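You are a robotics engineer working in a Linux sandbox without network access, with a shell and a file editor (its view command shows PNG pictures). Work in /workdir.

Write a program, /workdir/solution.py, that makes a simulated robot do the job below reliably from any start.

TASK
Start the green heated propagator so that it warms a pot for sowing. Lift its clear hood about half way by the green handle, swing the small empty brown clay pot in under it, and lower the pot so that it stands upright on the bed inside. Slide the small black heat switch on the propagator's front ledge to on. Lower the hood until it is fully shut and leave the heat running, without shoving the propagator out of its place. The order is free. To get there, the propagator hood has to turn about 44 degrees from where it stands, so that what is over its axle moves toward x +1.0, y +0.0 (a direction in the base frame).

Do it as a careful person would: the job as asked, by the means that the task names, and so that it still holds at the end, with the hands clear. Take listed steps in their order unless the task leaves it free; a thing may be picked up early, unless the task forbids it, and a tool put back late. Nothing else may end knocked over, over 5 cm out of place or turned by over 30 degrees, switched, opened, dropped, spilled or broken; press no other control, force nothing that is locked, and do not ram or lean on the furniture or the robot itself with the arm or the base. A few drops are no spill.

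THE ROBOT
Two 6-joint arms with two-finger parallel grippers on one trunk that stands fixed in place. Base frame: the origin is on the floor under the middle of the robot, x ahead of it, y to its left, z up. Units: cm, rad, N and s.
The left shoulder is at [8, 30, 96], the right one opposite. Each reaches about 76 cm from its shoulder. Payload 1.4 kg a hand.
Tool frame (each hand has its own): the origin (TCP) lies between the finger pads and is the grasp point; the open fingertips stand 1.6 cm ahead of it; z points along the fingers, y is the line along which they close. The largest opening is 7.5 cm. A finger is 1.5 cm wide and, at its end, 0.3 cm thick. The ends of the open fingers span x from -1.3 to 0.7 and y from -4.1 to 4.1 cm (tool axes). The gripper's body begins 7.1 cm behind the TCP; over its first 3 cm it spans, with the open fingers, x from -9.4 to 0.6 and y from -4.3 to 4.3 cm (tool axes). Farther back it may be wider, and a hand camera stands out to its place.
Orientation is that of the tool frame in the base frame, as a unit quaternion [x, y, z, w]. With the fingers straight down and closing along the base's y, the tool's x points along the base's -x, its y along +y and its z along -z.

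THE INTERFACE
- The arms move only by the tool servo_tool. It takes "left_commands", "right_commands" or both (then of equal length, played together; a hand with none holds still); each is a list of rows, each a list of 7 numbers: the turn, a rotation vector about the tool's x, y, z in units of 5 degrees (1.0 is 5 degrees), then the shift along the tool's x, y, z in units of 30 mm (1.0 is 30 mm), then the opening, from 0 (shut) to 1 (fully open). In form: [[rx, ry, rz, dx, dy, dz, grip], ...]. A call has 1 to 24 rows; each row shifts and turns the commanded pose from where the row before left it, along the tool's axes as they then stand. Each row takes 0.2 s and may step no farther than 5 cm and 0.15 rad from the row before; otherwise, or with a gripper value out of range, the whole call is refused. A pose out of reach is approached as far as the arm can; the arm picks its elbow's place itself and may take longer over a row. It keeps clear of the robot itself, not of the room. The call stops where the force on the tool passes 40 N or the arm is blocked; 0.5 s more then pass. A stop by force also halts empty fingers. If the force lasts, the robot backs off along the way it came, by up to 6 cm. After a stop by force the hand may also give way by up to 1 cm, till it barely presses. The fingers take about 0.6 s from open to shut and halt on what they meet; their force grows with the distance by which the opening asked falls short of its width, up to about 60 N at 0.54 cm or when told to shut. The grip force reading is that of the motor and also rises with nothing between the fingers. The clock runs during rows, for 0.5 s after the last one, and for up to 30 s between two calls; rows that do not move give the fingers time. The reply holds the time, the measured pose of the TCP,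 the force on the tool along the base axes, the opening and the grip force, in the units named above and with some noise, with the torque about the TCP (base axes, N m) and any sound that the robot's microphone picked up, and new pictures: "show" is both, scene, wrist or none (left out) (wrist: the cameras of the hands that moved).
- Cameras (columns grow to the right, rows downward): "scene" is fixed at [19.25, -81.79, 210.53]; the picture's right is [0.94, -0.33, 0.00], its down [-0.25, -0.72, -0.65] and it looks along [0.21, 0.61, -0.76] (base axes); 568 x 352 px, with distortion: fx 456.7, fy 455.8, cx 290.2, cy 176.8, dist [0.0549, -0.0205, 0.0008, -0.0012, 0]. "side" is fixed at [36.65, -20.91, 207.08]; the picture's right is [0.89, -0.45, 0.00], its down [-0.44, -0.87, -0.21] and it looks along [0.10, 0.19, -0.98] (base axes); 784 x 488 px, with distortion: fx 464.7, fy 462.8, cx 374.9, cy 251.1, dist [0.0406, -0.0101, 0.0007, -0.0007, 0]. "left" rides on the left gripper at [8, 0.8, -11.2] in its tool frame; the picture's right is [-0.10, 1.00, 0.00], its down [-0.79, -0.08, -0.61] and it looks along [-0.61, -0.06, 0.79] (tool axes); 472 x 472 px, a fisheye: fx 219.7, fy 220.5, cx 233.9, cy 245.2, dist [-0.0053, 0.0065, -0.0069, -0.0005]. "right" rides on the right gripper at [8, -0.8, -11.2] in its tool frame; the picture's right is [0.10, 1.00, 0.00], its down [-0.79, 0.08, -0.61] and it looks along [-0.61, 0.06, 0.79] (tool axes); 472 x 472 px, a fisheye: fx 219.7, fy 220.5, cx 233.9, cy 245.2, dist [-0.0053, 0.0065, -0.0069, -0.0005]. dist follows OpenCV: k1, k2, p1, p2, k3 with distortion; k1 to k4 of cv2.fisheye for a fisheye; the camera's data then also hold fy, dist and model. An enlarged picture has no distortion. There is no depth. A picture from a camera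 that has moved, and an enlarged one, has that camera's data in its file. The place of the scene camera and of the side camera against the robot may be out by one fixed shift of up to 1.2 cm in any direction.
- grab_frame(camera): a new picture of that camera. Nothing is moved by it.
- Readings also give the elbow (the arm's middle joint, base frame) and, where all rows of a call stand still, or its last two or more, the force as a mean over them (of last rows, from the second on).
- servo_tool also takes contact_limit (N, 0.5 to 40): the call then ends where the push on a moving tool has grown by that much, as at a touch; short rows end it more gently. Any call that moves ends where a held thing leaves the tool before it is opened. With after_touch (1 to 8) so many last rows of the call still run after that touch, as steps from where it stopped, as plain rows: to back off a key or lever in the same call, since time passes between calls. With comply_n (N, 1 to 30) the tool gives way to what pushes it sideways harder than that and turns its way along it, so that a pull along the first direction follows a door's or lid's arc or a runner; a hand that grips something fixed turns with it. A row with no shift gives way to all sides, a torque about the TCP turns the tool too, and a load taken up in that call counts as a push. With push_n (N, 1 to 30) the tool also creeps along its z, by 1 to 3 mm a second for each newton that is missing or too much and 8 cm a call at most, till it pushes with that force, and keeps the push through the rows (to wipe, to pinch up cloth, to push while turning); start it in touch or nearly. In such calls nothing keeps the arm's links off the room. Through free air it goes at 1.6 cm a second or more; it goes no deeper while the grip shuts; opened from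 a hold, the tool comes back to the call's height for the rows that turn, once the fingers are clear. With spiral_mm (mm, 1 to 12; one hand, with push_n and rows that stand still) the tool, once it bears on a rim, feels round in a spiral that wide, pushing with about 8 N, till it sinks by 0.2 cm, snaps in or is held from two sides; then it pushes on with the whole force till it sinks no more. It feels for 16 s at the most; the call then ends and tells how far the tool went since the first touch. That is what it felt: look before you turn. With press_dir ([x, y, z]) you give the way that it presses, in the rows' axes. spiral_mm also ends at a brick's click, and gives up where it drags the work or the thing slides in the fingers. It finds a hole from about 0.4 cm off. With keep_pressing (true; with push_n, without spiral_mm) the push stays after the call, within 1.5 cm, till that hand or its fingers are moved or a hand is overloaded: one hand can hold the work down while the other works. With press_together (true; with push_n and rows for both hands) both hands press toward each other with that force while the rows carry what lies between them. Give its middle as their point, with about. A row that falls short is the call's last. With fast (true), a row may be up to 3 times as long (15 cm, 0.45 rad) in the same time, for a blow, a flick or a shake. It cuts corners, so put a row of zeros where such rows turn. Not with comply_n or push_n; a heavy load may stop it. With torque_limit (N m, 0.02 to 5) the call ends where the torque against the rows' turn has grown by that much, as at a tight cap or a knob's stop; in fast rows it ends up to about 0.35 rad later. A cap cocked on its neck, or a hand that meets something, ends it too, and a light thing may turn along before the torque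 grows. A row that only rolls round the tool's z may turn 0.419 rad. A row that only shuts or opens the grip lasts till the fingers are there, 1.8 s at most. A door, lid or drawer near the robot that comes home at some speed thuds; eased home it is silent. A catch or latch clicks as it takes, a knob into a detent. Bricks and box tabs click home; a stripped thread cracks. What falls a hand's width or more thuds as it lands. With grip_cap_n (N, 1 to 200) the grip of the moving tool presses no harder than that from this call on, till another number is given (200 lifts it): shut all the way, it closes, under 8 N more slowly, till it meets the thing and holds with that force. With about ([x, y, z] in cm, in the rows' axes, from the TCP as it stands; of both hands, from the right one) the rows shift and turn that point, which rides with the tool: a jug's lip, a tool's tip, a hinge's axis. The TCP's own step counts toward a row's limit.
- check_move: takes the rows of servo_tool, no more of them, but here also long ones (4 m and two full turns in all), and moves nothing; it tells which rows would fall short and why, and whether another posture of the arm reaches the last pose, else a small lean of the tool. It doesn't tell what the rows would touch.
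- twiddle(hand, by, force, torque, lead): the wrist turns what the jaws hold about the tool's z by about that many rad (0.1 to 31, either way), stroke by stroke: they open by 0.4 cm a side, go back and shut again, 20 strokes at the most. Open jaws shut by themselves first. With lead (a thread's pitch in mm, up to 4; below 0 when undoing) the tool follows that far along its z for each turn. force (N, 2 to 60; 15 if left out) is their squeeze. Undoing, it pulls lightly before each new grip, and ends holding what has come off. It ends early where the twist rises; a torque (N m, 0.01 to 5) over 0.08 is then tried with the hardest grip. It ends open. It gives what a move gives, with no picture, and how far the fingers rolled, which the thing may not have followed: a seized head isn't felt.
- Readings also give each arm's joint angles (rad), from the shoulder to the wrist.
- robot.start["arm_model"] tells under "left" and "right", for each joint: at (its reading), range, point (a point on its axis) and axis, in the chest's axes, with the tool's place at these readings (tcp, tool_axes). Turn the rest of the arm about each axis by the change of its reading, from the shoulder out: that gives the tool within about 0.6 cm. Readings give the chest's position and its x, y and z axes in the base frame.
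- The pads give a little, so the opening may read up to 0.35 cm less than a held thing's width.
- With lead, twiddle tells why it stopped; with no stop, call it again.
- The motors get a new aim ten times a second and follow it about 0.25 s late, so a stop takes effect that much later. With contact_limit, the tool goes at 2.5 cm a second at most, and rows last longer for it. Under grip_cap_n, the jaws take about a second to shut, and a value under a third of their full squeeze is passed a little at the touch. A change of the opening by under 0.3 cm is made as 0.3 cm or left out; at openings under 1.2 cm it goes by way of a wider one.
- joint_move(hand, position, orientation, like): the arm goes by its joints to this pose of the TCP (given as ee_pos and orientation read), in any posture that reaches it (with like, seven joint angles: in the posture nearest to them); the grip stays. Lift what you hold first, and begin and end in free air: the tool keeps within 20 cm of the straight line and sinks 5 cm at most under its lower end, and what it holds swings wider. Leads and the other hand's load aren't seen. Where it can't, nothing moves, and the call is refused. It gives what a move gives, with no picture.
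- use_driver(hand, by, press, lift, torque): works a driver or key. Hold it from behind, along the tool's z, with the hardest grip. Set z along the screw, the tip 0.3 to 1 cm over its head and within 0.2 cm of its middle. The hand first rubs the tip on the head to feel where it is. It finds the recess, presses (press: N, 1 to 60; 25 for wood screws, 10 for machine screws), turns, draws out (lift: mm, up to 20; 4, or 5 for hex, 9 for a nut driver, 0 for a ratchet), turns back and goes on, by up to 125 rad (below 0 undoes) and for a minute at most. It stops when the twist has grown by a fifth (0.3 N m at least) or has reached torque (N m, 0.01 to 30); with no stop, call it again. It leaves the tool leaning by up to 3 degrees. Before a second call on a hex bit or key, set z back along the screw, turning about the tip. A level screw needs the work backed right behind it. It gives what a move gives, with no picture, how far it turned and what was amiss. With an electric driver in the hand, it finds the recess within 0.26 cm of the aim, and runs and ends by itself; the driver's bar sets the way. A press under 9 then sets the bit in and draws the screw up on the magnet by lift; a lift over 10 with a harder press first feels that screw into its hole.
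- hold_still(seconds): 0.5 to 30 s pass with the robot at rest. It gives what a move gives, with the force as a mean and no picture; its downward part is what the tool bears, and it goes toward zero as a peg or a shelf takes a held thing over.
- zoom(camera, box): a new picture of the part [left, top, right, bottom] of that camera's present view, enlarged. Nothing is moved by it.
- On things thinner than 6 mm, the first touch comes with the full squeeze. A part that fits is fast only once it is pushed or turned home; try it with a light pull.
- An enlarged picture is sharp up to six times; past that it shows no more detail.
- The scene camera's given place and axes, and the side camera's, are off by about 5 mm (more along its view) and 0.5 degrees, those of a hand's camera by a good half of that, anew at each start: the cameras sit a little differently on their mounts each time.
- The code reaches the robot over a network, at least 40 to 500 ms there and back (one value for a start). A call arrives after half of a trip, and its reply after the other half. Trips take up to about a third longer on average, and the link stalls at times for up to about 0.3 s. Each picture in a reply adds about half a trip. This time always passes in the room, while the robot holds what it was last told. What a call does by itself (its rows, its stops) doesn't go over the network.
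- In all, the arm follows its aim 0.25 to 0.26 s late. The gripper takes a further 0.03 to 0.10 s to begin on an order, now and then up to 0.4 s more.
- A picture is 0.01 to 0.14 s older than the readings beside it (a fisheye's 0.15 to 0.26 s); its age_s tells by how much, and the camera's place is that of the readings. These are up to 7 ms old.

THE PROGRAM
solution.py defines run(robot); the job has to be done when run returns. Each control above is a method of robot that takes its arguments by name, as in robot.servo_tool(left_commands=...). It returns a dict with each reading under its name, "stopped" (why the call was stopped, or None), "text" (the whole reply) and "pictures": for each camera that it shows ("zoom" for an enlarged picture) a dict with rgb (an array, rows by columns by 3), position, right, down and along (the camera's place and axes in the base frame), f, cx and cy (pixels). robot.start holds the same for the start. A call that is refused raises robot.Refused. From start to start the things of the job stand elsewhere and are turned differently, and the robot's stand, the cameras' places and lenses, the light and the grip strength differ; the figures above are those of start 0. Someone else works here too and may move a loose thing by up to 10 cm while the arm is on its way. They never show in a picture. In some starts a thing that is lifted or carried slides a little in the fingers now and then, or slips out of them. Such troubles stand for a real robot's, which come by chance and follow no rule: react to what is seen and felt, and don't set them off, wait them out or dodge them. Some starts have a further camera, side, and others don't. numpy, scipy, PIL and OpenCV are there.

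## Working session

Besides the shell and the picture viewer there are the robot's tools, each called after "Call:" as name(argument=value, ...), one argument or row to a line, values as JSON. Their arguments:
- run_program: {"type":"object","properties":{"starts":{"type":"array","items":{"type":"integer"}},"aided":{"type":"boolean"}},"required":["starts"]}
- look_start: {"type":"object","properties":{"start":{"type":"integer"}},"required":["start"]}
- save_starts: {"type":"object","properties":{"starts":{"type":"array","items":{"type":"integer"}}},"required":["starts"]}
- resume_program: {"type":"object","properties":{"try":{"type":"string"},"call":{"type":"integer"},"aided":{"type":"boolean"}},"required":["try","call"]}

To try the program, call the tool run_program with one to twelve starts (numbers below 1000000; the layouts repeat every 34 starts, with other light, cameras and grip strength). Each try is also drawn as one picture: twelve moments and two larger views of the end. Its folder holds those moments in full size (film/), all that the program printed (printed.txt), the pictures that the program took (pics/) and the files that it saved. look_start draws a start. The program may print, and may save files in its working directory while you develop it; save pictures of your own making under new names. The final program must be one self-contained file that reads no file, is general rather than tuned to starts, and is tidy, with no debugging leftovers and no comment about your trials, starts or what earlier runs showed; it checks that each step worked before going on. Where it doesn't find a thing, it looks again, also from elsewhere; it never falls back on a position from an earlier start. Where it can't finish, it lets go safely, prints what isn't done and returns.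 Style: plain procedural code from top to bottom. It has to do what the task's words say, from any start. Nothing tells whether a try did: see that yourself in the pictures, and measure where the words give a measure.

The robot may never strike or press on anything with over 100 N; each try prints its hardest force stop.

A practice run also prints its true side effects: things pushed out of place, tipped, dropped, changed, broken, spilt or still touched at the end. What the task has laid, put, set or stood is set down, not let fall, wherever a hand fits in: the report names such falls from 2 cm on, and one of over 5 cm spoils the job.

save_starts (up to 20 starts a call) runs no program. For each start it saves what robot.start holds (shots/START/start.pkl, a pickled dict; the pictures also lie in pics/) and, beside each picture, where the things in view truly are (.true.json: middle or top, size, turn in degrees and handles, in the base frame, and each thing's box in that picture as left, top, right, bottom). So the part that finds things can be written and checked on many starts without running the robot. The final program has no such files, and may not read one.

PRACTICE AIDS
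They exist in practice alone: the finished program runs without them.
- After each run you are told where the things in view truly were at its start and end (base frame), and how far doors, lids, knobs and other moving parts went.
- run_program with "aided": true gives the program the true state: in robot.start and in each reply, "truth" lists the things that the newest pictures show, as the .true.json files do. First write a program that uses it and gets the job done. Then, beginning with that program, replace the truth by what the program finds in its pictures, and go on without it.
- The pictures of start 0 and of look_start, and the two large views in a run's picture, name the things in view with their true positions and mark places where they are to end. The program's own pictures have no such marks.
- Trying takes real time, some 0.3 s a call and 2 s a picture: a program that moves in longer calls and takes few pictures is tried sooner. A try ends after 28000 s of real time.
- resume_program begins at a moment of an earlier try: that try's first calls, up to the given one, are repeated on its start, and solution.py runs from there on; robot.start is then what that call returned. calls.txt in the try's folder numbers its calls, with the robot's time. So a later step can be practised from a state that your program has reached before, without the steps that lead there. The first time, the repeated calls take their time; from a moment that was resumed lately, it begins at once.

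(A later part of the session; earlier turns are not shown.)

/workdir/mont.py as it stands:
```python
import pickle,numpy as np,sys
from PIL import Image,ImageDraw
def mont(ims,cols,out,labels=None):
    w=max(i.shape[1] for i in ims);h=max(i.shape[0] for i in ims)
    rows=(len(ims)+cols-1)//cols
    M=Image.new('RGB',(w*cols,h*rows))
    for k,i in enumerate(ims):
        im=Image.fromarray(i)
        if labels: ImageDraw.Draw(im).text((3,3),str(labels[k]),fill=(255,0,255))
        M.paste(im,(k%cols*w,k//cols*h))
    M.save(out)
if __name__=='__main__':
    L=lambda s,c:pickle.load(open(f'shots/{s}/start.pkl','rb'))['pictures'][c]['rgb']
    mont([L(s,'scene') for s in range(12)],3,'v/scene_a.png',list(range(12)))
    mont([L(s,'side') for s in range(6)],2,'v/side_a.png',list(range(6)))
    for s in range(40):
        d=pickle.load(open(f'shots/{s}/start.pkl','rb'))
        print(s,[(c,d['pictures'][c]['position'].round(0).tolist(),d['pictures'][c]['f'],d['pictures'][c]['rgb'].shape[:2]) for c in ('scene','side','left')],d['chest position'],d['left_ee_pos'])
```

View /workdir/v/a.png

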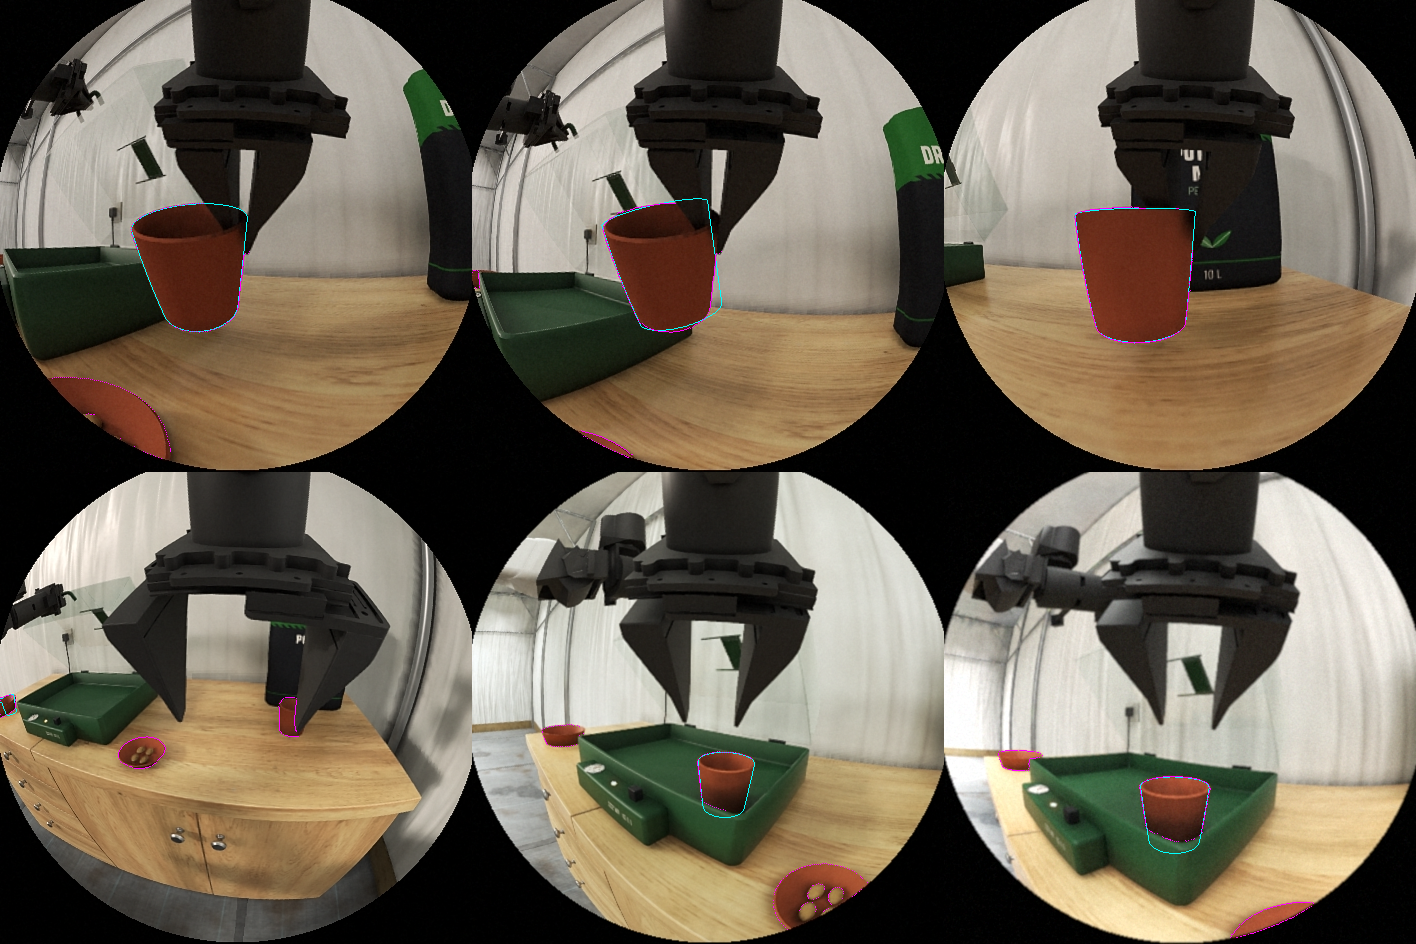

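```bash
cd /workdir && ls && cat build.sh && cat src/1_head.py src/2_vision.py
```

```text
arm0.py
build.sh
lg.sh
lib0.py
m.py
mont.py
nom.pkl
ov.py
pics
pv.py
runs
shots
solution.py
src
start0
t1.py
t2.py
t3.py
t4.py
t5.py
t6.py
t7.py
t8.py
tab.py
u.py
v
vis.py
vv.py
#!/bin/bash
cd /workdir
if [ "$1" = final ]; then cat src/[1-8]_*.py | grep -v '#D$' > solution.py; else cat src/[1-9]_*.py > solution.py; fi
cat src/[1-8]_*.py | grep -v '#D$' > vv.py
python -c "import solution" && wc -l solution.py
"""Switch the propagator on, lift its hood, stand the clay pot on its bed and shut the hood.

The arms' readings are a centimetre and some degrees off, so every target is measured with the
camera of the hand that is to reach it: a shape model is fitted to the thing's outline, which
gives the thing's frame in that hand's own readings. Lengths are in cm; frames are 4x4 matrices.
"""
import re

import cv2
import numpy as np
from numpy.linalg import inv, norm
from scipy import ndimage
from scipy.spatial.transform import Rotation

# The propagator's frame: on the bench under the middle of the tray's front wall, x to the rear.
TRAY_DEPTH, TRAY_HALF_WIDTH, TRAY_HEIGHT, TRAY_WALL, BED_HEIGHT = 30.0, 21.0, 7.5, 1.2, 2.8
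LEDGE_DEPTH, LEDGE_HALF_WIDTH, LEDGE_HEIGHT = 4.0, 11.05, 5.0
HINGE = np.array([30.4, 0.0, 7.6])
HANDLE = np.array([-3.2, 0.0, 14.0])
LAMP = np.array([-2.0, -1.0, 5.1])
SWITCH = np.array([-2.0, -5.5, 5.9])
SWITCH_HALF_WIDTH, SWITCH_TRAVEL = 0.8, 1.4

# The pot's frame: in the middle of its foot, z toward its mouth.
POT_FOOT, POT_RIM, POT_HEIGHT = 3.0, 3.75, 7.0

# Corners of the end of the fully open +y finger, in the tool frame; the first two are its tip.
FINGER_END = np.array([[0.5, 3.82, 1.6], [0.5, 4.0, 1.6], [0.5, 4.55, -0.6],
                       [-0.4, 3.75, 1.3], [-2.3, 3.75, -0.6]])
FULL_OPENING = 7.5
UP = np.array([0.0, 0.0, 1.0])
RIGHT_SHOULDER = np.array([6.0, -30.0])

HOOD_OPEN = 50.0


class Unfinished(Exception):
    """A step of the job could not be done."""


# ---------------------------------------------------------------- geometry

def unit(vectors):
    return vectors / norm(vectors, axis=-1, keepdims=True)


def frame(position=(0, 0, 0), axes=np.eye(3)):
    result = np.eye(4)
    result[:3, :3], result[:3, 3] = axes, position
    return result


def apply(pose, points):
    return np.asarray(points, float) @ pose[:3, :3].T + pose[:3, 3]


def turn(vector):
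    return Rotation.from_rotvec(vector).as_matrix()


def rotvec(axes):
    return Rotation.from_matrix(axes).as_rotvec()


def euler(order, *degrees):
    return Rotation.from_euler(order, degrees, degrees=True).as_matrix().reshape(3, 3)


def tool_axes(heading, dip, roll=0.0, lean=0.0):
    """Fingers along a heading and `dip` degrees below level, the camera under them."""
    return euler("ZX", heading, lean) @ euler("YZ", 90 + dip, roll)


def tilt(pose):
    return np.degrees(np.arccos(np.clip(pose[2, 2], -1, 1)))


def hood_turn(degrees):
    """What opening the hood does to its points, in the propagator's frame."""
    return frame(HINGE, euler("y", degrees)) @ frame(-HINGE)


# ---------------------------------------------------------------- shapes (signed distances)

def rounded(a, b, radius):
    """The overlap of two shapes, with the edge between them rounded."""
    a, b = a + radius, b + radius
    return np.hypot(np.maximum(a, 0), np.maximum(b, 0)) + np.minimum(np.maximum(a, b), 0) - radius


def base_distance(points):
    x, y, z = np.moveaxis(points, -1, 0)
    tray = rounded(np.maximum(-x, x - TRAY_DEPTH), abs(y) - TRAY_HALF_WIDTH, 1.0)
    ledge = rounded(abs(x) - LEDGE_DEPTH, abs(y) - LEDGE_HALF_WIDTH, 0.6)
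    return np.minimum(rounded(tray, np.maximum(-z, z - TRAY_HEIGHT), 0.4),
                      rounded(ledge, np.maximum(-z, z - LEDGE_HEIGHT), 0.6))


def handle_distance(points):
    x, y, z = np.moveaxis(points - HANDLE, -1, 0)
    return np.maximum(np.hypot(rounded(-x, abs(y) - 4.5, 0.9), z) - 0.48, x + HANDLE[0])


def pot_distance(points):
    x, y, z = np.moveaxis(points, -1, 0)
    wall = np.hypot(x, y) - POT_FOOT - (POT_RIM - POT_FOOT) * z / POT_HEIGHT
    return np.maximum(wall, np.maximum(-z, z - POT_HEIGHT))


BASE = {"distance": base_distance, "middle": np.array([13.0, 0.0, 4.0]), "radius": 28.0}
BAR = {"distance": handle_distance, "middle": HANDLE, "radius": 7.0}
POT = {"distance": pot_distance, "middle": UP * POT_HEIGHT / 2, "radius": 6.0}


# ---------------------------------------------------------------- pictures

def camera_frame(pic):
    return frame(pic["position"], np.column_stack([pic["right"], pic["down"], pic["along"]]))


def lens(pic):
    matrix = np.array([[pic["f"], 0, pic["cx"]], [0, pic.get("fy", pic["f"]), pic["cy"]], [0, 0, 1.0]])
    model = cv2.fisheye if pic.get("model") == "fisheye" else cv2
    return model, matrix, np.array(pic.get("dist", np.zeros(5)), float)


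def project(pic, points):
    model, matrix, dist = lens(pic)
    local = apply(inv(camera_frame(pic)), np.atleast_2d(points))
    local[:, 2] = np.maximum(local[:, 2], 1e-3)
    return model.projectPoints(local[:, None], np.zeros(3), np.zeros(3), matrix, dist)[0][:, 0]


def rays(pic, pixels):
    model, matrix, dist = lens(pic)
    flat = model.undistortPoints(np.array(pixels, float).reshape(-1, 1, 2), matrix, dist)[:, 0]
    return unit(np.column_stack([flat, np.ones(len(flat))]) @ camera_frame(pic)[:3, :3].T)


def sample(image, pixels):
    return ndimage.map_coordinates(np.float32(image), [pixels[..., 1], pixels[..., 0]], order=1)


def channels(pic):
    return np.moveaxis(cv2.GaussianBlur(np.float32(pic["rgb"]), (0, 0), 0.7), -1, 0)


def green(pic):
    """The propagator's colour: a mask, and a picture that rises from it to its background."""
    r, g, b = channels(pic)
    dark = r < 0.62 * np.percentile(r, 85)
    plain = ndimage.binary_opening(dark & (g > 1.08 * r + 4) & (g > 1.03 * b + 3))
    shaded = dark & (g > 0.98 * r - 1) & (g > b + 4)
    return ndimage.binary_dilation(plain, iterations=15, mask=ndimage.binary_erosion(shaded)), r


def clay(pic):
    """The pot's colour: a mask, and a picture that rises from it to its background."""
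    r, g, b = channels(pic)
    return (r - g > 0.36 * r + 4) & (r - g > 1.5 * (g - b)), 1.4 * g - r


def blobs(mask, least):
    """The mask's connected parts, the largest first."""
    labels, _ = ndimage.label(ndimage.binary_opening(mask))
    sizes = np.bincount(labels.ravel())[1:]
    return [labels == k + 1 for k in np.argsort(-sizes) if sizes[k] >= least]


def outline(mask, rising):
    """Sub-pixel points of the mask's border, where there is a clear step to the background."""
    mask = ndimage.binary_fill_holes(ndimage.binary_opening(mask))
    v, u = np.nonzero(mask & ~ndimage.binary_erosion(mask, border_value=1))
    dv, du = np.gradient(cv2.GaussianBlur(np.float32(mask), (0, 0), 1.5))
    outward = -unit(np.column_stack([du[v, u], dv[v, u]]) + 1e-9)
    lines = np.column_stack([u, v])[:, None] + np.arange(-3, 4.01, 0.25)[:, None] * outward[:, None]
    profile = sample(rising, lines)
    slope = np.gradient(profile, axis=1)
    weight = np.maximum(slope - 0.5 * slope.max(axis=1, keepdims=True), 1e-9)
    points = (lines * weight[..., None]).sum(axis=1) / weight.sum(axis=1)[:, None]
    points = points[profile[:, -3:].mean(axis=1) - profile[:, 2:8].mean(axis=1) > 30]
    return points[::len(points) // 450 + 1]


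def graze(shape, pose, pic, pixels):
    """For each pixel's ray: the angle by which it misses the shape (below 0 inside), the local
    point where it does so, its range there and its local direction."""
    eye, way = apply(inv(pose), pic["position"]), rays(pic, pixels) @ pose[:3, :3]
    reach = way @ (shape["middle"] - eye)
    for span, count in ((shape["radius"], 61), (shape["radius"] / 30, 13)):
        steps = np.maximum(reach[:, None] + np.linspace(-span, span, count), 2.0)
        misses = shape["distance"](eye + steps[..., None] * way[:, None]) / steps
        reach = steps[np.arange(len(way)), misses.argmin(axis=1)]
    return misses.min(axis=1), eye + reach[:, None] * way, reach, way


def fit(shape, pic, pixels, guess, shift=3.0, twist=0.1):
    """Move the shape from a guess, good to about `shift` cm and `twist` rad, onto an outline."""
    slack = np.repeat([shift, twist], 3)
    pose = guess
    for scale in np.r_[np.geomspace(0.08, 0.004, 16), 0.004, 0.004]:
        miss, points, reach, way = graze(shape, pose, pic, pixels)
        normal = np.column_stack([shape["distance"](points + step) - shape["distance"](points - step)
                                  for step in 0.05 * np.eye(3)])
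        normal = unit(normal - way * (normal * way).sum(axis=1, keepdims=True) + 1e-9)
        weight = 1 / (1 + (miss / scale) ** 2) / (3 * scale)
        slopes = np.column_stack([normal, np.cross(points, normal)]) * (weight / reach)[:, None]
        back = inv(pose) @ guess
        wanted = np.r_[miss * weight, np.r_[back[:3, 3], rotvec(back[:3, :3])] / slack]
        change = np.linalg.lstsq(np.vstack([slopes, np.diag(1 / slack)]), wanted, rcond=None)[0]
        pose = pose @ frame(change[:3], turn(change[3:]))
    return pose


def agreement(shape, pose, pic, pixels, mask):
    """From 0 to 1: how well the nearby outline lies on the shape, and the colour fills it."""
    miss = abs(graze(shape, pose, pic, pixels)[0])
    on_outline = (miss < 0.006).sum() / ((miss < 0.1).sum() + 8)
    brightest = pic["rgb"].max(axis=2)
    v, u = np.nonzero((mask | (brightest > 0.45 * np.percentile(brightest, 85)))[::6, ::6])
    grid = 6 * np.column_stack([u, v])
    u, v = grid[graze(shape, pose, pic, grid)[0] < 0].T
    return on_outline * mask[v, u].sum() / (len(u) + 1)


def see_propagator(pic, guess, shift=3.0, twist=0.1):
    """The propagator's frame near a guess, and how well it agrees with the picture."""
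    mask, rising = green(pic)
    hidden = ndimage.binary_dilation(clay(pic)[0], iterations=3)
    pixels = outline(mask, rising)
    pixels = pixels[sample(hidden, pixels) < 0.5]
    if len(pixels) < 40:
        return guess, 0.0
    pose = fit(BASE, pic, pixels, guess, shift, twist)
    return pose, agreement(BASE, pose, pic, pixels, mask | hidden) * (tilt(pose) < 12)


def search_propagator(pic):
    """The best frame for the propagator anywhere in the picture, and its agreement."""
    best, best_score = None, 0.0
    for blob in blobs(green(pic)[0], 800)[:2]:
        way = rays(pic, ndimage.center_of_mass(blob)[::-1])[0]
        for heading in (0, -25, 25):
            for distance in (42, 32, 55):
                guess = frame(pic["position"] + distance * way, euler("z", heading)) @ frame([-6, 0, -5])
                pose, score = see_propagator(pic, guess, 15.0, 0.3)
                if score > best_score:
                    best, best_score = pose, score
                if best_score > 0.7:
                    return best, best_score
    return best, best_score


def see_hood(pic, propagator, around):
    """The hood's angle near `around` degrees that puts the handle on its outline, or None."""
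    pixels = outline(*green(pic))
    if len(pixels):
        pixels = pixels[graze(BASE, propagator, pic, pixels)[0] > 0.01]
    if len(pixels) < 15:
        return None
    angles = around + np.arange(-5, 5.01, 0.2)
    hits = [np.exp(-(graze(BAR, propagator @ hood_turn(angle), pic, pixels)[0] / 0.008) ** 2).sum()
            for angle in angles]
    return angles[np.argmax(hits)] if max(hits) > 12 else None


def see_pot(pic, guess, shift=3.0, twist=0.1, blob=None):
    """The pot's frame near a guess, and how well it agrees with the picture."""
    mask, rising = clay(pic)
    pixels = outline(mask if blob is None else blob, rising)
    if len(pixels) < 25:
        return guess, 0.0
    pose = fit(POT, pic, pixels, guess, shift, twist)
    return pose, agreement(POT, pose, pic, pixels, mask)


def search_pot(pic, bench):
    """The best frame for a pot that stands on the bench, and its agreement."""
    best, best_score = None, 0.0
    for blob in blobs(clay(pic)[0], 200)[:4]:
        way = rays(pic, ndimage.center_of_mass(blob)[::-1])[0]
        middle = pic["position"] + way * pic["f"] * np.sqrt(55.0 / blob.sum())
        pose, score = see_pot(pic, frame(middle - POT["middle"]), 5.0, 0.1, blob)
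        if score > best_score and tilt(pose) < 15 and abs(pose[2, 3] - bench) < 7:
            best, best_score = pose, score
    return best, best_score


def see_switch(pic, propagator):
    """How far the black knob has slid toward on (None if unseen), and whether the lamp is lit."""
    r, g, _ = channels(pic)
    slides = np.arange(-2.0, 3.5, 0.05)
    track = project(pic, apply(propagator, SWITCH - slides[:, None] * [0, 1, 0]))
    greenness = sample((g - r) / (g + r + 10), track)
    black = slides[greenness < 0.5 * np.percentile(greenness, 75)]
    lamp, beside = project(pic, apply(propagator, [LAMP, LAMP + [0, 2.5, 0]]))
    glow = ndimage.maximum_filter(np.minimum(r, g), size=int(norm(lamp - beside) / 2) | 1)
    lit = sample(glow, lamp[None])[0] > sample(g, beside[None])[0] + 60
    return (np.median(black) if 20 < len(black) < 60 else None), lit


def see_fingertip(pic, tool, side):
    """The pixel of a fully open finger's tip, and how well its end matches there."""
    corners = project(pic, apply(tool, FINGER_END * [1, side, 1]))
    tip = corners[:2].mean(axis=0)
    middle, scale, half, reach = tip + [0, 5], 4, 11, 18
    pattern = np.full((2 * half * scale + 1,) * 2, 255, np.uint8)
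    cv2.fillConvexPoly(pattern, cv2.convexHull(np.int32(np.round((corners - middle + half) * scale))), 0)
    pattern = np.float32(cv2.GaussianBlur(pattern, (0, 0), 0.8 * scale))
    steps = np.arange(-(half + reach) * scale, (half + reach) * scale + 1) / scale
    patch = sample(pic["rgb"].max(axis=2), np.dstack(np.meshgrid(steps, steps)) + middle)
    _, score, _, at = cv2.minMaxLoc(cv2.matchTemplate(patch, pattern, cv2.TM_CCOEFF_NORMED))
    return tip + np.array(at) / scale - reach, score


def see_mount(pic, tool):
    """How far a hand's camera sits from its given place (tool axes), told by the fingertips."""
    matrix, vector, scores = np.zeros((3, 3)), np.zeros(3), []
    for side in (-1, 1):
        pixel, score = see_fingertip(pic, tool, side)
        way = rays(pic, pixel)[0]
        across = np.eye(3) - np.outer(way, way)
        matrix += across
        vector += across @ (apply(tool, FINGER_END[:2].mean(axis=0) * [1, side, 1]) - pic["position"])
        scores.append(score)
    return np.linalg.solve(matrix, vector) @ tool[:3, :3], min(scores)
```

```bash
cd /workdir && cat src/3_motion.py src/4_task.py
```

```text
# ---------------------------------------------------------------- moving and looking

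def take_readings(hand, reply):
    side = hand["side"]
    axes = Rotation.from_quat(reply[side + "_orientation"]).as_matrix()
    hand["pose"], hand["width"] = frame(reply[side + "_ee_pos"], axes), reply[side + "_grip_width"]


def new_hand(robot, side):
    """A hand's state. Its aim is the commanded pose; its trim makes up for the joints' friction."""
    hand = {"robot": robot, "side": side, "opening": FULL_OPENING, "trim": np.zeros(3),
            "mount": np.zeros(3), "mount_score": 0.8}
    take_readings(hand, robot.start)
    hand["aim"] = hand["pose"]
    return hand


def row(start, end, opening):
    step = inv(start) @ end
    return np.r_[np.degrees(rotvec(step[:3, :3])) / 5, step[:3, 3] / 3, opening / FULL_OPENING].tolist()


def between(start, end, stride):
    """Poses along the straight way, at most `stride` cm apart, without the first."""
    shift, twist = (end - start)[:3, 3], rotvec(end[:3, :3] @ start[:3, :3].T)
    count = int(max(norm(shift), 25 * norm(twist)) / stride) + 1
    return [frame(start[:3, 3] + part * shift, turn(part * twist) @ start[:3, :3])
            for part in np.arange(1, count + 1) / count]


def move(hand, *goals, opening=None, stride=3.0, **options):
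    """Go through the goals and come to rest. Tells whether nothing stopped the hand."""
    hand["opening"] = hand["opening"] if opening is None else opening
    path = [hand["aim"]]
    for goal in goals:
        path += between(path[-1], frame(hand["trim"]) @ goal, stride)
    rows = [row(start, end, hand["opening"]) for start, end in zip(path, path[1:] + path[-1:])]
    hand["aim"] = path[-1]
    for first in range(0, len(rows), 24):
        reply = hand["robot"].servo_tool(**{hand["side"] + "_commands": rows[first:first + 24]}, **options)
        take_readings(hand, reply)
        dmove(hand, reply)  #D
        if reply["stopped"] or "out of reach" in reply["text"]:
            hand["aim"], hand["trim"] = hand["pose"], np.zeros(3)
            return False
    return True


def travel(hand, *goals, **options):
    """A long move, for which the trim of the last place no longer holds."""
    hand["trim"] = np.zeros(3)
    return move(hand, *goals, **options)


def relax(hand):
    """Stop pressing on whatever the hand touches."""
    travel(hand, hand["pose"], stride=1.0)


def settle(hand, goal, tolerance=0.2, stride=1.5, axes=(1, 1, 1)):
    """Go to the goal and trim the aim until the readings agree with it along the given base axes."""
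    for _ in range(5):
        unhindered = move(hand, goal, stride=stride)
        error = (goal - hand["pose"])[:3, 3] * axes
        if not unhindered or norm(error) < tolerance or norm(hand["trim"] + error) > 2.5:
            break
        hand["trim"] = hand["trim"] + error
    return norm(error) < 3 * tolerance


def set_opening(hand, opening, **options):
    """Work the fingers with the hand at rest."""
    here = frame(-hand["trim"]) @ hand["aim"]
    move(hand, here, here, here, opening=opening, **options)


def count_reachable(hand, goals):
    """How many of the goals, taken in turn, the arm can reach before one falls short."""
    rows = [row(start, end, hand["opening"]) for start, end in zip([hand["aim"]] + goals, goals)]
    reply = hand["robot"].check_move(**{hand["side"] + "_commands": rows})
    short = re.search(r"fall short: row (\d+)", reply["text"])
    dlog('   check', reply["text"][:150])  #D
    return int(short[1]) - 1 if short else len(goals)


def look(hand):
    """A picture from the hand's camera, with the camera's place set right by the fingertips."""
    pic = dict(hand["robot"].grab_frame(camera=hand["side"])["pictures"][hand["side"]])
    if hand["width"] > FULL_OPENING - 0.1:
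        mount, score = see_mount(pic, hand["pose"])
        dlog('   mount', mount, score)  #D
        if score > hand["mount_score"] and norm(mount) < 1.5:
            hand["mount"], hand["mount_score"] = mount, score
    pic["position"] = pic["position"] + hand["pose"][:3, :3] @ hand["mount"]
    dpic(hand, pic)  #D
    return pic


def lookouts(hand):
    """Poses over the bench's near edge from which a hand can search, in the order to try them."""
    outward = 1 if hand["side"] == "left" else -1
    return [frame([x, y * outward, z], tool_axes(heading * outward, dip)) for x, y, z, heading, dip in
            ((36, 29, 110, 0, 60), (36, 20, 114, -15, 60), (36, 42, 114, 15, 60), (42, 29, 116, 0, 50))]


def find_propagator(hand):
    for lookout in lookouts(hand):
        travel(hand, lookout)
        propagator, score = search_propagator(look(hand))
        dpose('search prop', propagator, score)  #D
        if score > 0.45:
            return propagator
    raise Unfinished("the propagator was not found")


def sight_propagator(hand, guess):
    """Measure the propagator anew from where the hand is. Gives its frame and the picture."""
    for _ in range(2):
        pic = look(hand)
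        best, best_score = see_propagator(pic, guess, 2.0)
        for offset in (0, -3, 3):
            if best_score < 0.7:
                other, score = see_propagator(pic, best @ frame([0, offset, 0]), 8.0)
                if score > best_score + 0.03:
                    best, best_score = other, score
        dpose('sight prop', best, best_score)  #D
        if best_score > 0.4:
            return best, pic
    raise Unfinished("the propagator was lost from sight")


# ---------------------------------------------------------------- the switch

def heat_is_on(hand, propagator):
    travel(hand, propagator @ frame([-12, -3, 15], tool_axes(0, 45)), opening=FULL_OPENING)
    propagator, pic = sight_propagator(hand, propagator)
    slide, lit = see_switch(pic, propagator)
    dlog('   switch', slide, lit, 'hood', see_hood(pic, propagator, 2))  #D
    return lit and (slide is None or slide > SWITCH_TRAVEL - 0.3)


def pinch_pose(tip, roll):
    """The tool's pose that puts the open left fingertip at `tip`, from the switch's middle."""
    return frame(SWITCH + tip, tool_axes(0, 21, roll)) @ frame([-0.5, -FULL_OPENING / 2, -1.6])


def slide_switch(hand, propagator):
    """Squeeze the knob toward the ledge's end, since a plain push would shove the propagator."""
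    before = pinch_pose([-6.0, 1.7, 1.5], 0)
    travel(hand, propagator @ before)
    for tip in ([-2.2, 1.7, 0.5], [0.0, 1.7, 0.1]):
        propagator, _ = sight_propagator(hand, propagator)
        settle(hand, propagator @ pinch_pose(tip, 0), 0.3)
    propagator, _ = sight_propagator(hand, propagator)
    settle(hand, propagator @ pinch_pose([0.0, SWITCH_HALF_WIDTH + 0.15, -0.1], 0))
    dtips(hand, propagator)  #D
    astride = propagator @ pinch_pose([0.0, SWITCH_HALF_WIDTH - 0.2, -1.1], 14)
    move(hand, propagator @ pinch_pose([0.0, SWITCH_HALF_WIDTH - 0.4, -0.1], 0), astride, stride=1.0)
    dtips(hand, sight_propagator(hand, propagator)[0])  #D
    for _ in range(3):
        if move(hand, astride, astride, astride, astride, opening=4.6, grip_cap_n=35):
            break
    dtips(hand, sight_propagator(hand, propagator)[0])  #D
    relax(hand)
    set_opening(hand, 6.8, grip_cap_n=200)
    move(hand, frame(UP * 1.5) @ hand["pose"], propagator @ before, stride=1.5)


def switch_on(hand, propagator):
    for _ in range(3):
        if heat_is_on(hand, propagator):
            return
        slide_switch(hand, propagator)
    if not heat_is_on(hand, propagator):
        raise Unfinished("the heat switch did not slide to on")


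# ---------------------------------------------------------------- the hood

def handle_pose(angle, back=0.0):
    """Fingers over and under the handle of the hood that stands at `angle`."""
    return frame(apply(hood_turn(angle), HANDLE) + [0.2 - back, 0, 0], tool_axes(0, -angle / 4, 90))


def hood_angle(hand, propagator):
    """The hood's angle, told by the hand at its handle."""
    x, _, z = apply(inv(propagator), hand["pose"][:3, 3]) - HINGE
    return np.degrees(np.arctan2(z, -x) - np.arctan2((HANDLE - HINGE)[2], (HINGE - HANDLE)[0]))


def grip_handle(hand):
    """Shut the fingers. Tells whether the handle is between them."""
    set_opening(hand, 0.0, grip_cap_n=15)
    return 0.55 < hand["width"] < 1.4


def take_handle(hand, propagator):
    """Grip the shut hood's handle. Gives the propagator's frame as measured from there."""
    for _ in range(3):
        travel(hand, propagator @ handle_pose(0, 9), opening=4.0)
        propagator, _ = sight_propagator(hand, propagator)
        move(hand, propagator @ handle_pose(0, 4))
        propagator, _ = sight_propagator(hand, propagator)
        settle(hand, propagator @ handle_pose(0), 0.25)
        if grip_handle(hand):
            return propagator
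        set_opening(hand, 4.0)
    raise Unfinished("the hood's handle could not be gripped")


def swing_hood(hand, propagator, end, stride=1.5):
    """Lead the handle along its arc, loosely, so that the arm cannot drag the propagator."""
    set_opening(hand, 1.35)
    start = hood_angle(hand, propagator)
    angles = np.linspace(start, end, int(abs(end - start) * 0.6 / stride) + 2)[1:]
    move(hand, *[propagator @ handle_pose(angle) for angle in angles])
    dlog('   hood angle', hood_angle(hand, propagator))  #D


def lift_hood(hand, propagator):
    aim = HOOD_OPEN
    for _ in range(3):
        swing_hood(hand, propagator, aim)
        missing = HOOD_OPEN - hood_angle(hand, propagator)
        if missing < 1.0:
            break
        aim += min(missing, 4.0)
    look(hand)  #D
    if not grip_handle(hand) or missing > 5.0:
        raise Unfinished("the hood did not come up")


def lower_hood(hand, propagator):
    swing_hood(hand, propagator, 4)
    swing_hood(hand, propagator, -3, 0.35)
    if hood_angle(hand, propagator) > 0.8:
        swing_hood(hand, propagator, -7, 0.35)
    relax(hand)
    set_opening(hand, 3.5)
    move(hand, propagator @ handle_pose(0, 9), stride=1.5)


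# ---------------------------------------------------------------- the pot

def bearing(pose):
    """The heading from the right shoulder to a frame, in degrees."""
    x, y = pose[:2, 3] - RIGHT_SHOULDER
    return np.degrees(np.arctan2(y, x))


def outward(pose, swivel=0.0):
    """The frame, turned about its z until its x points away from the right shoulder."""
    left = unit(np.cross(pose[:3, 2], euler("z", bearing(pose) + swivel)[:, 0]))
    return frame(pose[:3, 3], np.column_stack([np.cross(left, pose[:3, 2]), left, pose[:3, 2]]))


def last_in_reach(hand, choices, poses):
    """The last of the choices whose pose the arm reaches with a little to spare."""
    count = count_reachable(hand, [frame(euler("z", bearing(pose)) @ [0.8, 0, 0]) @ pose for pose in poses])
    if count == 0:
        raise Unfinished("the right arm does not reach far enough")
    dlog('   choice', choices[count - 1])  #D
    return choices[count - 1]


def wall_pose(pot, dip, above=0.0, back=0.0):
    """The tool's pose with one finger in the pot, just clear of its rim, and one to its right."""
    tip = [1.6 - back, -3.05, POT_HEIGHT - 3.6 * np.tan(np.radians(dip)) + above]
    return outward(pot, -8) @ frame(tip, tool_axes(0, dip, lean=6)) @ frame([-0.5, 0, -1.6])


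def find_pot(hand, bench):
    for lookout in lookouts(hand):
        travel(hand, lookout, opening=FULL_OPENING)
        pot, score = search_pot(look(hand), bench)
        dpose('search pot', pot, score)  #D
        if score > 0.5:
            return pot
    raise Unfinished("the pot was not found")


def sight_pot(hand, guess):
    """The pot's frame, measured anew near a guess; None where it is not seen there."""
    pot, score = see_pot(look(hand), guess)
    dpose('sight pot', pot, score)  #D
    return pot if score > 0.5 and norm((pot - guess)[:3, 3]) < 3 else None


def sight_held(hand, held):
    """The pot's frame in the tool's axes, or None where the fingers have lost it."""
    pot = sight_pot(hand, hand["pose"] @ held) if holds(hand) else None
    if pot is not None: dpose('tool in pot', carry_pose(inv(hand["pose"]) @ pot, frame([7, -30, 0]), 0, 0) @ frame(axes=euler('y', -90)) - frame([7, -30, 0]) + np.eye(4), hand["width"])  #D
    return None if pot is None else inv(hand["pose"]) @ pot


def holds(hand):
    return hand["opening"] == 0 and hand["width"] > 0.15


def pick_pot(hand, pot):
    """Take the pot by its wall. Gives the frame in which it stands, or None."""
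    dips = [21, 26, 31, 36]
    dip = last_in_reach(hand, dips, [wall_pose(pot, dip, 6) for dip in dips])
    travel(hand, wall_pose(pot, dip, 9, 7), opening=3.6)
    for above, tolerance in ((4.0, 0.4), (0.0, 0.25)):
        pot = sight_pot(hand, pot)
        if pot is None:
            return None
        move(hand, wall_pose(pot, dip, 3.5 + 0.6 * above))
        settle(hand, wall_pose(pot, dip, above), tolerance, 1.0)
    pot = sight_pot(hand, pot)
    if pot is None or norm((wall_pose(pot, dip) - hand["pose"])[:3, 3]) > 1.0:
        return None
    dpose('tool in grasp', inv(wall_pose(pot, dip)) @ hand["pose"], 0)  #D
    set_opening(hand, 1.5)
    set_opening(hand, 0.0)
    return pot if holds(hand) else None


def carry_pose(held, place, lean, swivel=-12):
    """The tool's pose that has the held pot over `place`, leaning back by `lean` degrees."""
    axis = held[:3, 2]
    ahead = unit(np.cross([0, 1, 0], axis))
    squared = frame(held[:3, 3], np.column_stack([ahead, np.cross(axis, ahead), axis]))
    leaning = frame(UP * POT_FOOT * np.sin(np.radians(lean)), euler("y", -lean))
    return outward(place, swivel) @ leaning @ inv(squared)


def carry(hand, held, place, swivel=-12):
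    """Take the pot to a place, leaning it no more than the arm's reach calls for."""
    leans = list(range(33, -1, -3))
    lean = last_in_reach(hand, leans, [carry_pose(held, place, lean, swivel) for lean in leans])
    return travel(hand, carry_pose(held, place, lean, swivel), stride=1.8) and holds(hand)


def at_height(pose, height):
    return frame(UP * (height - pose[2, 3])) @ pose


def bed_spot(inset):
    """A place at the bed's level, `inset` from the tray's front and from its right side."""
    return frame([inset, inset - TRAY_HALF_WIDTH, BED_HEIGHT])


def lower_until_it_stands(hand):
    """The soft arm hangs below its aim while it bears the pot, and stays above it afterward."""
    for _ in range(20):
        height = hand["pose"][2, 3]
        move(hand, frame(-hand["trim"] - UP * 0.9) @ hand["aim"], stride=0.35)
        if not holds(hand) or hand["pose"][2, 3] > max(height - 0.25, hand["aim"][2, 3] + 0.3):
            return


def let_go_of_pot(hand):
    relax(hand)
    if hand["opening"] < 1.6:
        set_opening(hand, 1.6)
        set_opening(hand, 3.2)
    move(hand, frame(UP * 4) @ hand["pose"] @ frame([0, 0, -5.0]), stride=0.8)


def place_pot(hand, pot, propagator):
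    """Carry the pot low to the tray's side, over its wall and down onto the bed."""
    held, bench = inv(hand["pose"]) @ pot, pot[2, 3]
    low, high = bench + 5.5, bench + TRAY_HEIGHT + 5.0
    beside = propagator @ frame([10, -TRAY_HALF_WIDTH - 10, 0])
    for place, height in ((pot, low), (beside, low), (beside, high), (propagator @ bed_spot(0), high)):
        if not carry(hand, held, at_height(place, height), 0):
            return
        held = sight_held(hand, held)
        if held is None:
            return
    propagator, _ = sight_propagator(hand, propagator)
    dpot(inv(propagator) @ hand["pose"] @ held)  #D
    choices = [(5.7 + lean / 30, lean) for lean in range(24, -1, -2)] + [(7, 0), (8, 0), (9, 0)]
    choices = choices[:8] + [(7, 10), (7, 7), (7, 4), (7, 0), (8, 0), (9, 0)]
    inset, lean = last_in_reach(hand, choices, [frame(UP) @ carry_pose(held, propagator @ bed_spot(inset), lean)
                                                for inset, lean in choices])
    spot = propagator @ bed_spot(inset)
    if not carry(hand, held, at_height(spot, high)):
        return
    held = sight_held(hand, held)
    if held is None:
        return
    dpot(inv(propagator) @ hand["pose"] @ held)  #D
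    dpot(inv(sight_propagator(hand, propagator)[0]) @ hand["pose"] @ held)  #D
    hand["trim"] = np.clip((hand["aim"] - hand["pose"])[:3, 3], -0.5, 0.5) * [1, 1, 0]
    move(hand, frame(UP * 2.5) @ carry_pose(held, spot, lean + 2), stride=0.6)
    dpot(inv(propagator) @ hand["pose"] @ held)  #D
    move(hand, carry_pose(held, spot, lean), stride=0.4)
    dpot(inv(propagator) @ hand["pose"] @ held)  #D


def pot_is_on_bed(hand, propagator):
    spot = propagator @ bed_spot(7)
    travel(hand, outward(spot) @ frame([-13, 0, 18], tool_axes(0, 42)))
    propagator, pic = sight_propagator(hand, propagator)
    pot, score = see_pot(pic, propagator @ bed_spot(7))
    dpose('placed', inv(propagator) @ pot, score)  #D
    dpot(inv(propagator) @ pot)  #D
    return score > 0.25


def run(robot):
    robot = dstart(robot)  #D
    left, right = new_hand(robot, "left"), new_hand(robot, "right")
    for hand in (left, right):
        look(hand)
        travel(hand, frame([-5, 0, 1]) @ hand["pose"])
    propagator = find_propagator(left)
    switch_on(left, propagator)
    propagator = take_handle(left, propagator)
    lift_hood(left, propagator)
    for _ in range(3):
        pot = find_pot(right, propagator[2, 3])
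        seen, _ = sight_propagator(right, propagator)
        pot = pick_pot(right, pot)
        if pot is not None:
            place_pot(right, pot, seen)
        placed = holds(right)
        if placed:
            lower_until_it_stands(right)
        let_go_of_pot(right)
        if placed and pot_is_on_bed(right, seen):
            break
        dlog('RETRY')  #D
    travel(right, lookouts(right)[0])
    lower_hood(left, propagator)
    heat_is_on(left, propagator)
```

```bash
cd /workdir && cat src/9_debug.py; cat lg.sh pv.py ov.py; ls src; ls runs* tries* 2>/dev/null | head -30
```

```text
import pickle, sys
D = {}
def dlog(*a):
    a = [np.round(x, 2) if isinstance(x, (np.ndarray, float)) else x for x in a]
    print(*a, file=D['f'], flush=True)
class Proxy:
    def __init__(s, r): s.r = r; s.start = r.start
    def __getattr__(s, n):
        f = getattr(s.r, n)
        if n == 'Refused' or not callable(f): return f
        def g(**k):
            r = f(**k); D['n'] += 1; D['last'] = r
            for t in r.get('truth', []) or []: D['T'][t['name']] = t
            return r
        return g
def dstart(robot):
    np.set_printoptions(suppress=True, linewidth=200)
    D.update(f=open('log.txt', 'w'), n=0, T={t['name']: t for t in robot.start.get('truth', []) or []}, s='')
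    return Proxy(robot)
def dtruth():
    T = D['T']; g = lambda n, k: T.get(n, {}).get(k)
    s = f"hood {g('propagator hood','now')} sw {g('heat switch','now')} prop {g('heated propagator','centre')} {g('heated propagator','yaw')} pot {g('clay pot','centre')} tilt {g('clay pot','tilt')}"
    if s == D['s'] or not T: return ''
    D['s'] = s; return '\n      TRUE ' + s
def dwho():
    f = sys._getframe(2); names = []
    while f and f.f_code.co_name != 'run': names.append(f.f_code.co_name); f = f.f_back
    return '<'.join(n for n in names if n not in ('move', 'look'))[:40]
def dmove(hand, r):
    h = hand['side']
    extra = [l for l in r['text'].split('\n') if not l.startswith(('left_', 'right_', 'chest', 't:')) and 'joints allow' not in l and 'mean' not in l]
    dlog(f"#{D['n']} t={r['t']:.0f} {h[0]} {dwho()} at", hand['pose'][:3, 3], 'lag', (hand['pose'] - hand['aim'])[:3, 3], 'trim', hand['trim'].round(1), f"F={np.round(r[h+'_force']).astype(int)} w={hand['width']} gf={r[h+'_gripper_force']}", r['stopped'] or '', extra or '', dtruth())
def dpic(hand, pic):
    dlog(f"#{D['n']} pic {hand['side']} {dwho()}", dtruth())
    pickle.dump({'pic': pic, 'pose': hand['pose'], 'width': hand['width'], 'T': dict(D['T']), 'who': dwho()}, open(f"p{D['n']:03d}.pkl", 'wb'))
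def dpose(tag, P, score):
    if P is None: dlog('  ', tag, None)
    else: dlog('  ', tag, P[:3, 3], np.degrees(rotvec(P[:3, :3])).round(1), float(score))
def dtips(hand, P):
    w = hand['width'] / 2
    t = apply(inv(P) @ hand['pose'], [[0.5, w, 1.6], [0.5, -w, 1.6]])
    dlog('   tips', t[0], t[1])
def dpot(local):
    c = apply(local, [0, 0, 3.5]); T = D['T']
    if 'clay pot' in T:
        p = T['heated propagator']; P = frame(p['centre'], euler('z', p['yaw'])) @ frame([-13, 0, -3.7])
        dlog('   POT local', c, 'true-est', apply(inv(P), T['clay pot']['centre']) - c, 'tilt', tilt(local), T['clay pot']['tilt'])
    else: dlog('   POT local', c, 'tilt', tilt(local))
#!/bin/bash
# lg.sh run pattern
for d in $(ls -d /workdir/runs/$1_* | sort -V); do echo == $(basename $d); grep -E "$2" $d/log.txt | sed 's/<p[a-z]*_pot//; s/np.float64//g; s/np.int64//g' | cut -c1-${3:-170}; done
import sys,pickle,glob,numpy as np,cv2
from mont import mont
# usage: pv.py run cols scale n n n ...
d=sys.argv[1];cols=int(sys.argv[2]);sc=float(sys.argv[3]);ims=[];names=[]
for n in sys.argv[4:]:
    dd=d
    if ':' in n: s,n=n.split(':'); dd=d.split('_')[0]+'_start'+s
    p=pickle.load(open(f'runs/{dd}/p{int(n):03d}.pkl','rb'));im=np.ascontiguousarray(p['pic']['rgb'][::-1,::-1])
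    ims.append(cv2.resize(im,None,fx=sc,fy=sc,interpolation=cv2.INTER_AREA if sc<1 else cv2.INTER_CUBIC));names.append(f"{dd[9:]}:{n} {p['who'][:22]}")
mont(ims,cols,'v/a.png',names)
import pickle,numpy as np,cv2
from vv import *
from mont import mont
np.set_printoptions(suppress=True,precision=2,linewidth=200)
def L(run,n): return pickle.load(open(f'runs/{run}/p{n:03d}.pkl','rb'))
def F(p,r): return frame(p,turn(np.radians(r)))
def show(T): return f"{T[:3,3].round(2)} {np.degrees(rotvec(T[:3,:3])).round(1)}"
def draw(pic,items,pts=None):
    im=np.ascontiguousarray(pic['rgb']).copy()
    v,u=np.mgrid[0:472:2,0:472:2];g=np.column_stack([u.ravel(),v.ravel()])
    for shape,T in items:
        m=(graze(shape,T,pic,g)[0]).reshape(u.shape);m=cv2.warpAffine(np.float32(m),np.array([[2.,0,0],[0,2,0]]),(472,472),borderMode=cv2.BORDER_REPLICATE)<0
        im[m&~ndimage.binary_erosion(m,border_value=1)]=(0,255,255)
    if pts is not None:
        for x,y in np.round(pts).astype(int).clip(0,471): im[y,x]=(255,0,255)
    return np.ascontiguousarray(im[::-1,::-1])
1_head.py
2_vision.py
3_motion.py
4_task.py
9_debug.py
runs:
003_start0
004_start0
005_start0
005_start10
005_start8
006_start10
006_start15
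006_start23
006_start28
006_start5
006_start8
007_start8
008_start0
009_start0
009_start10
010_start0
010_start10
010_start15
010_start28
```

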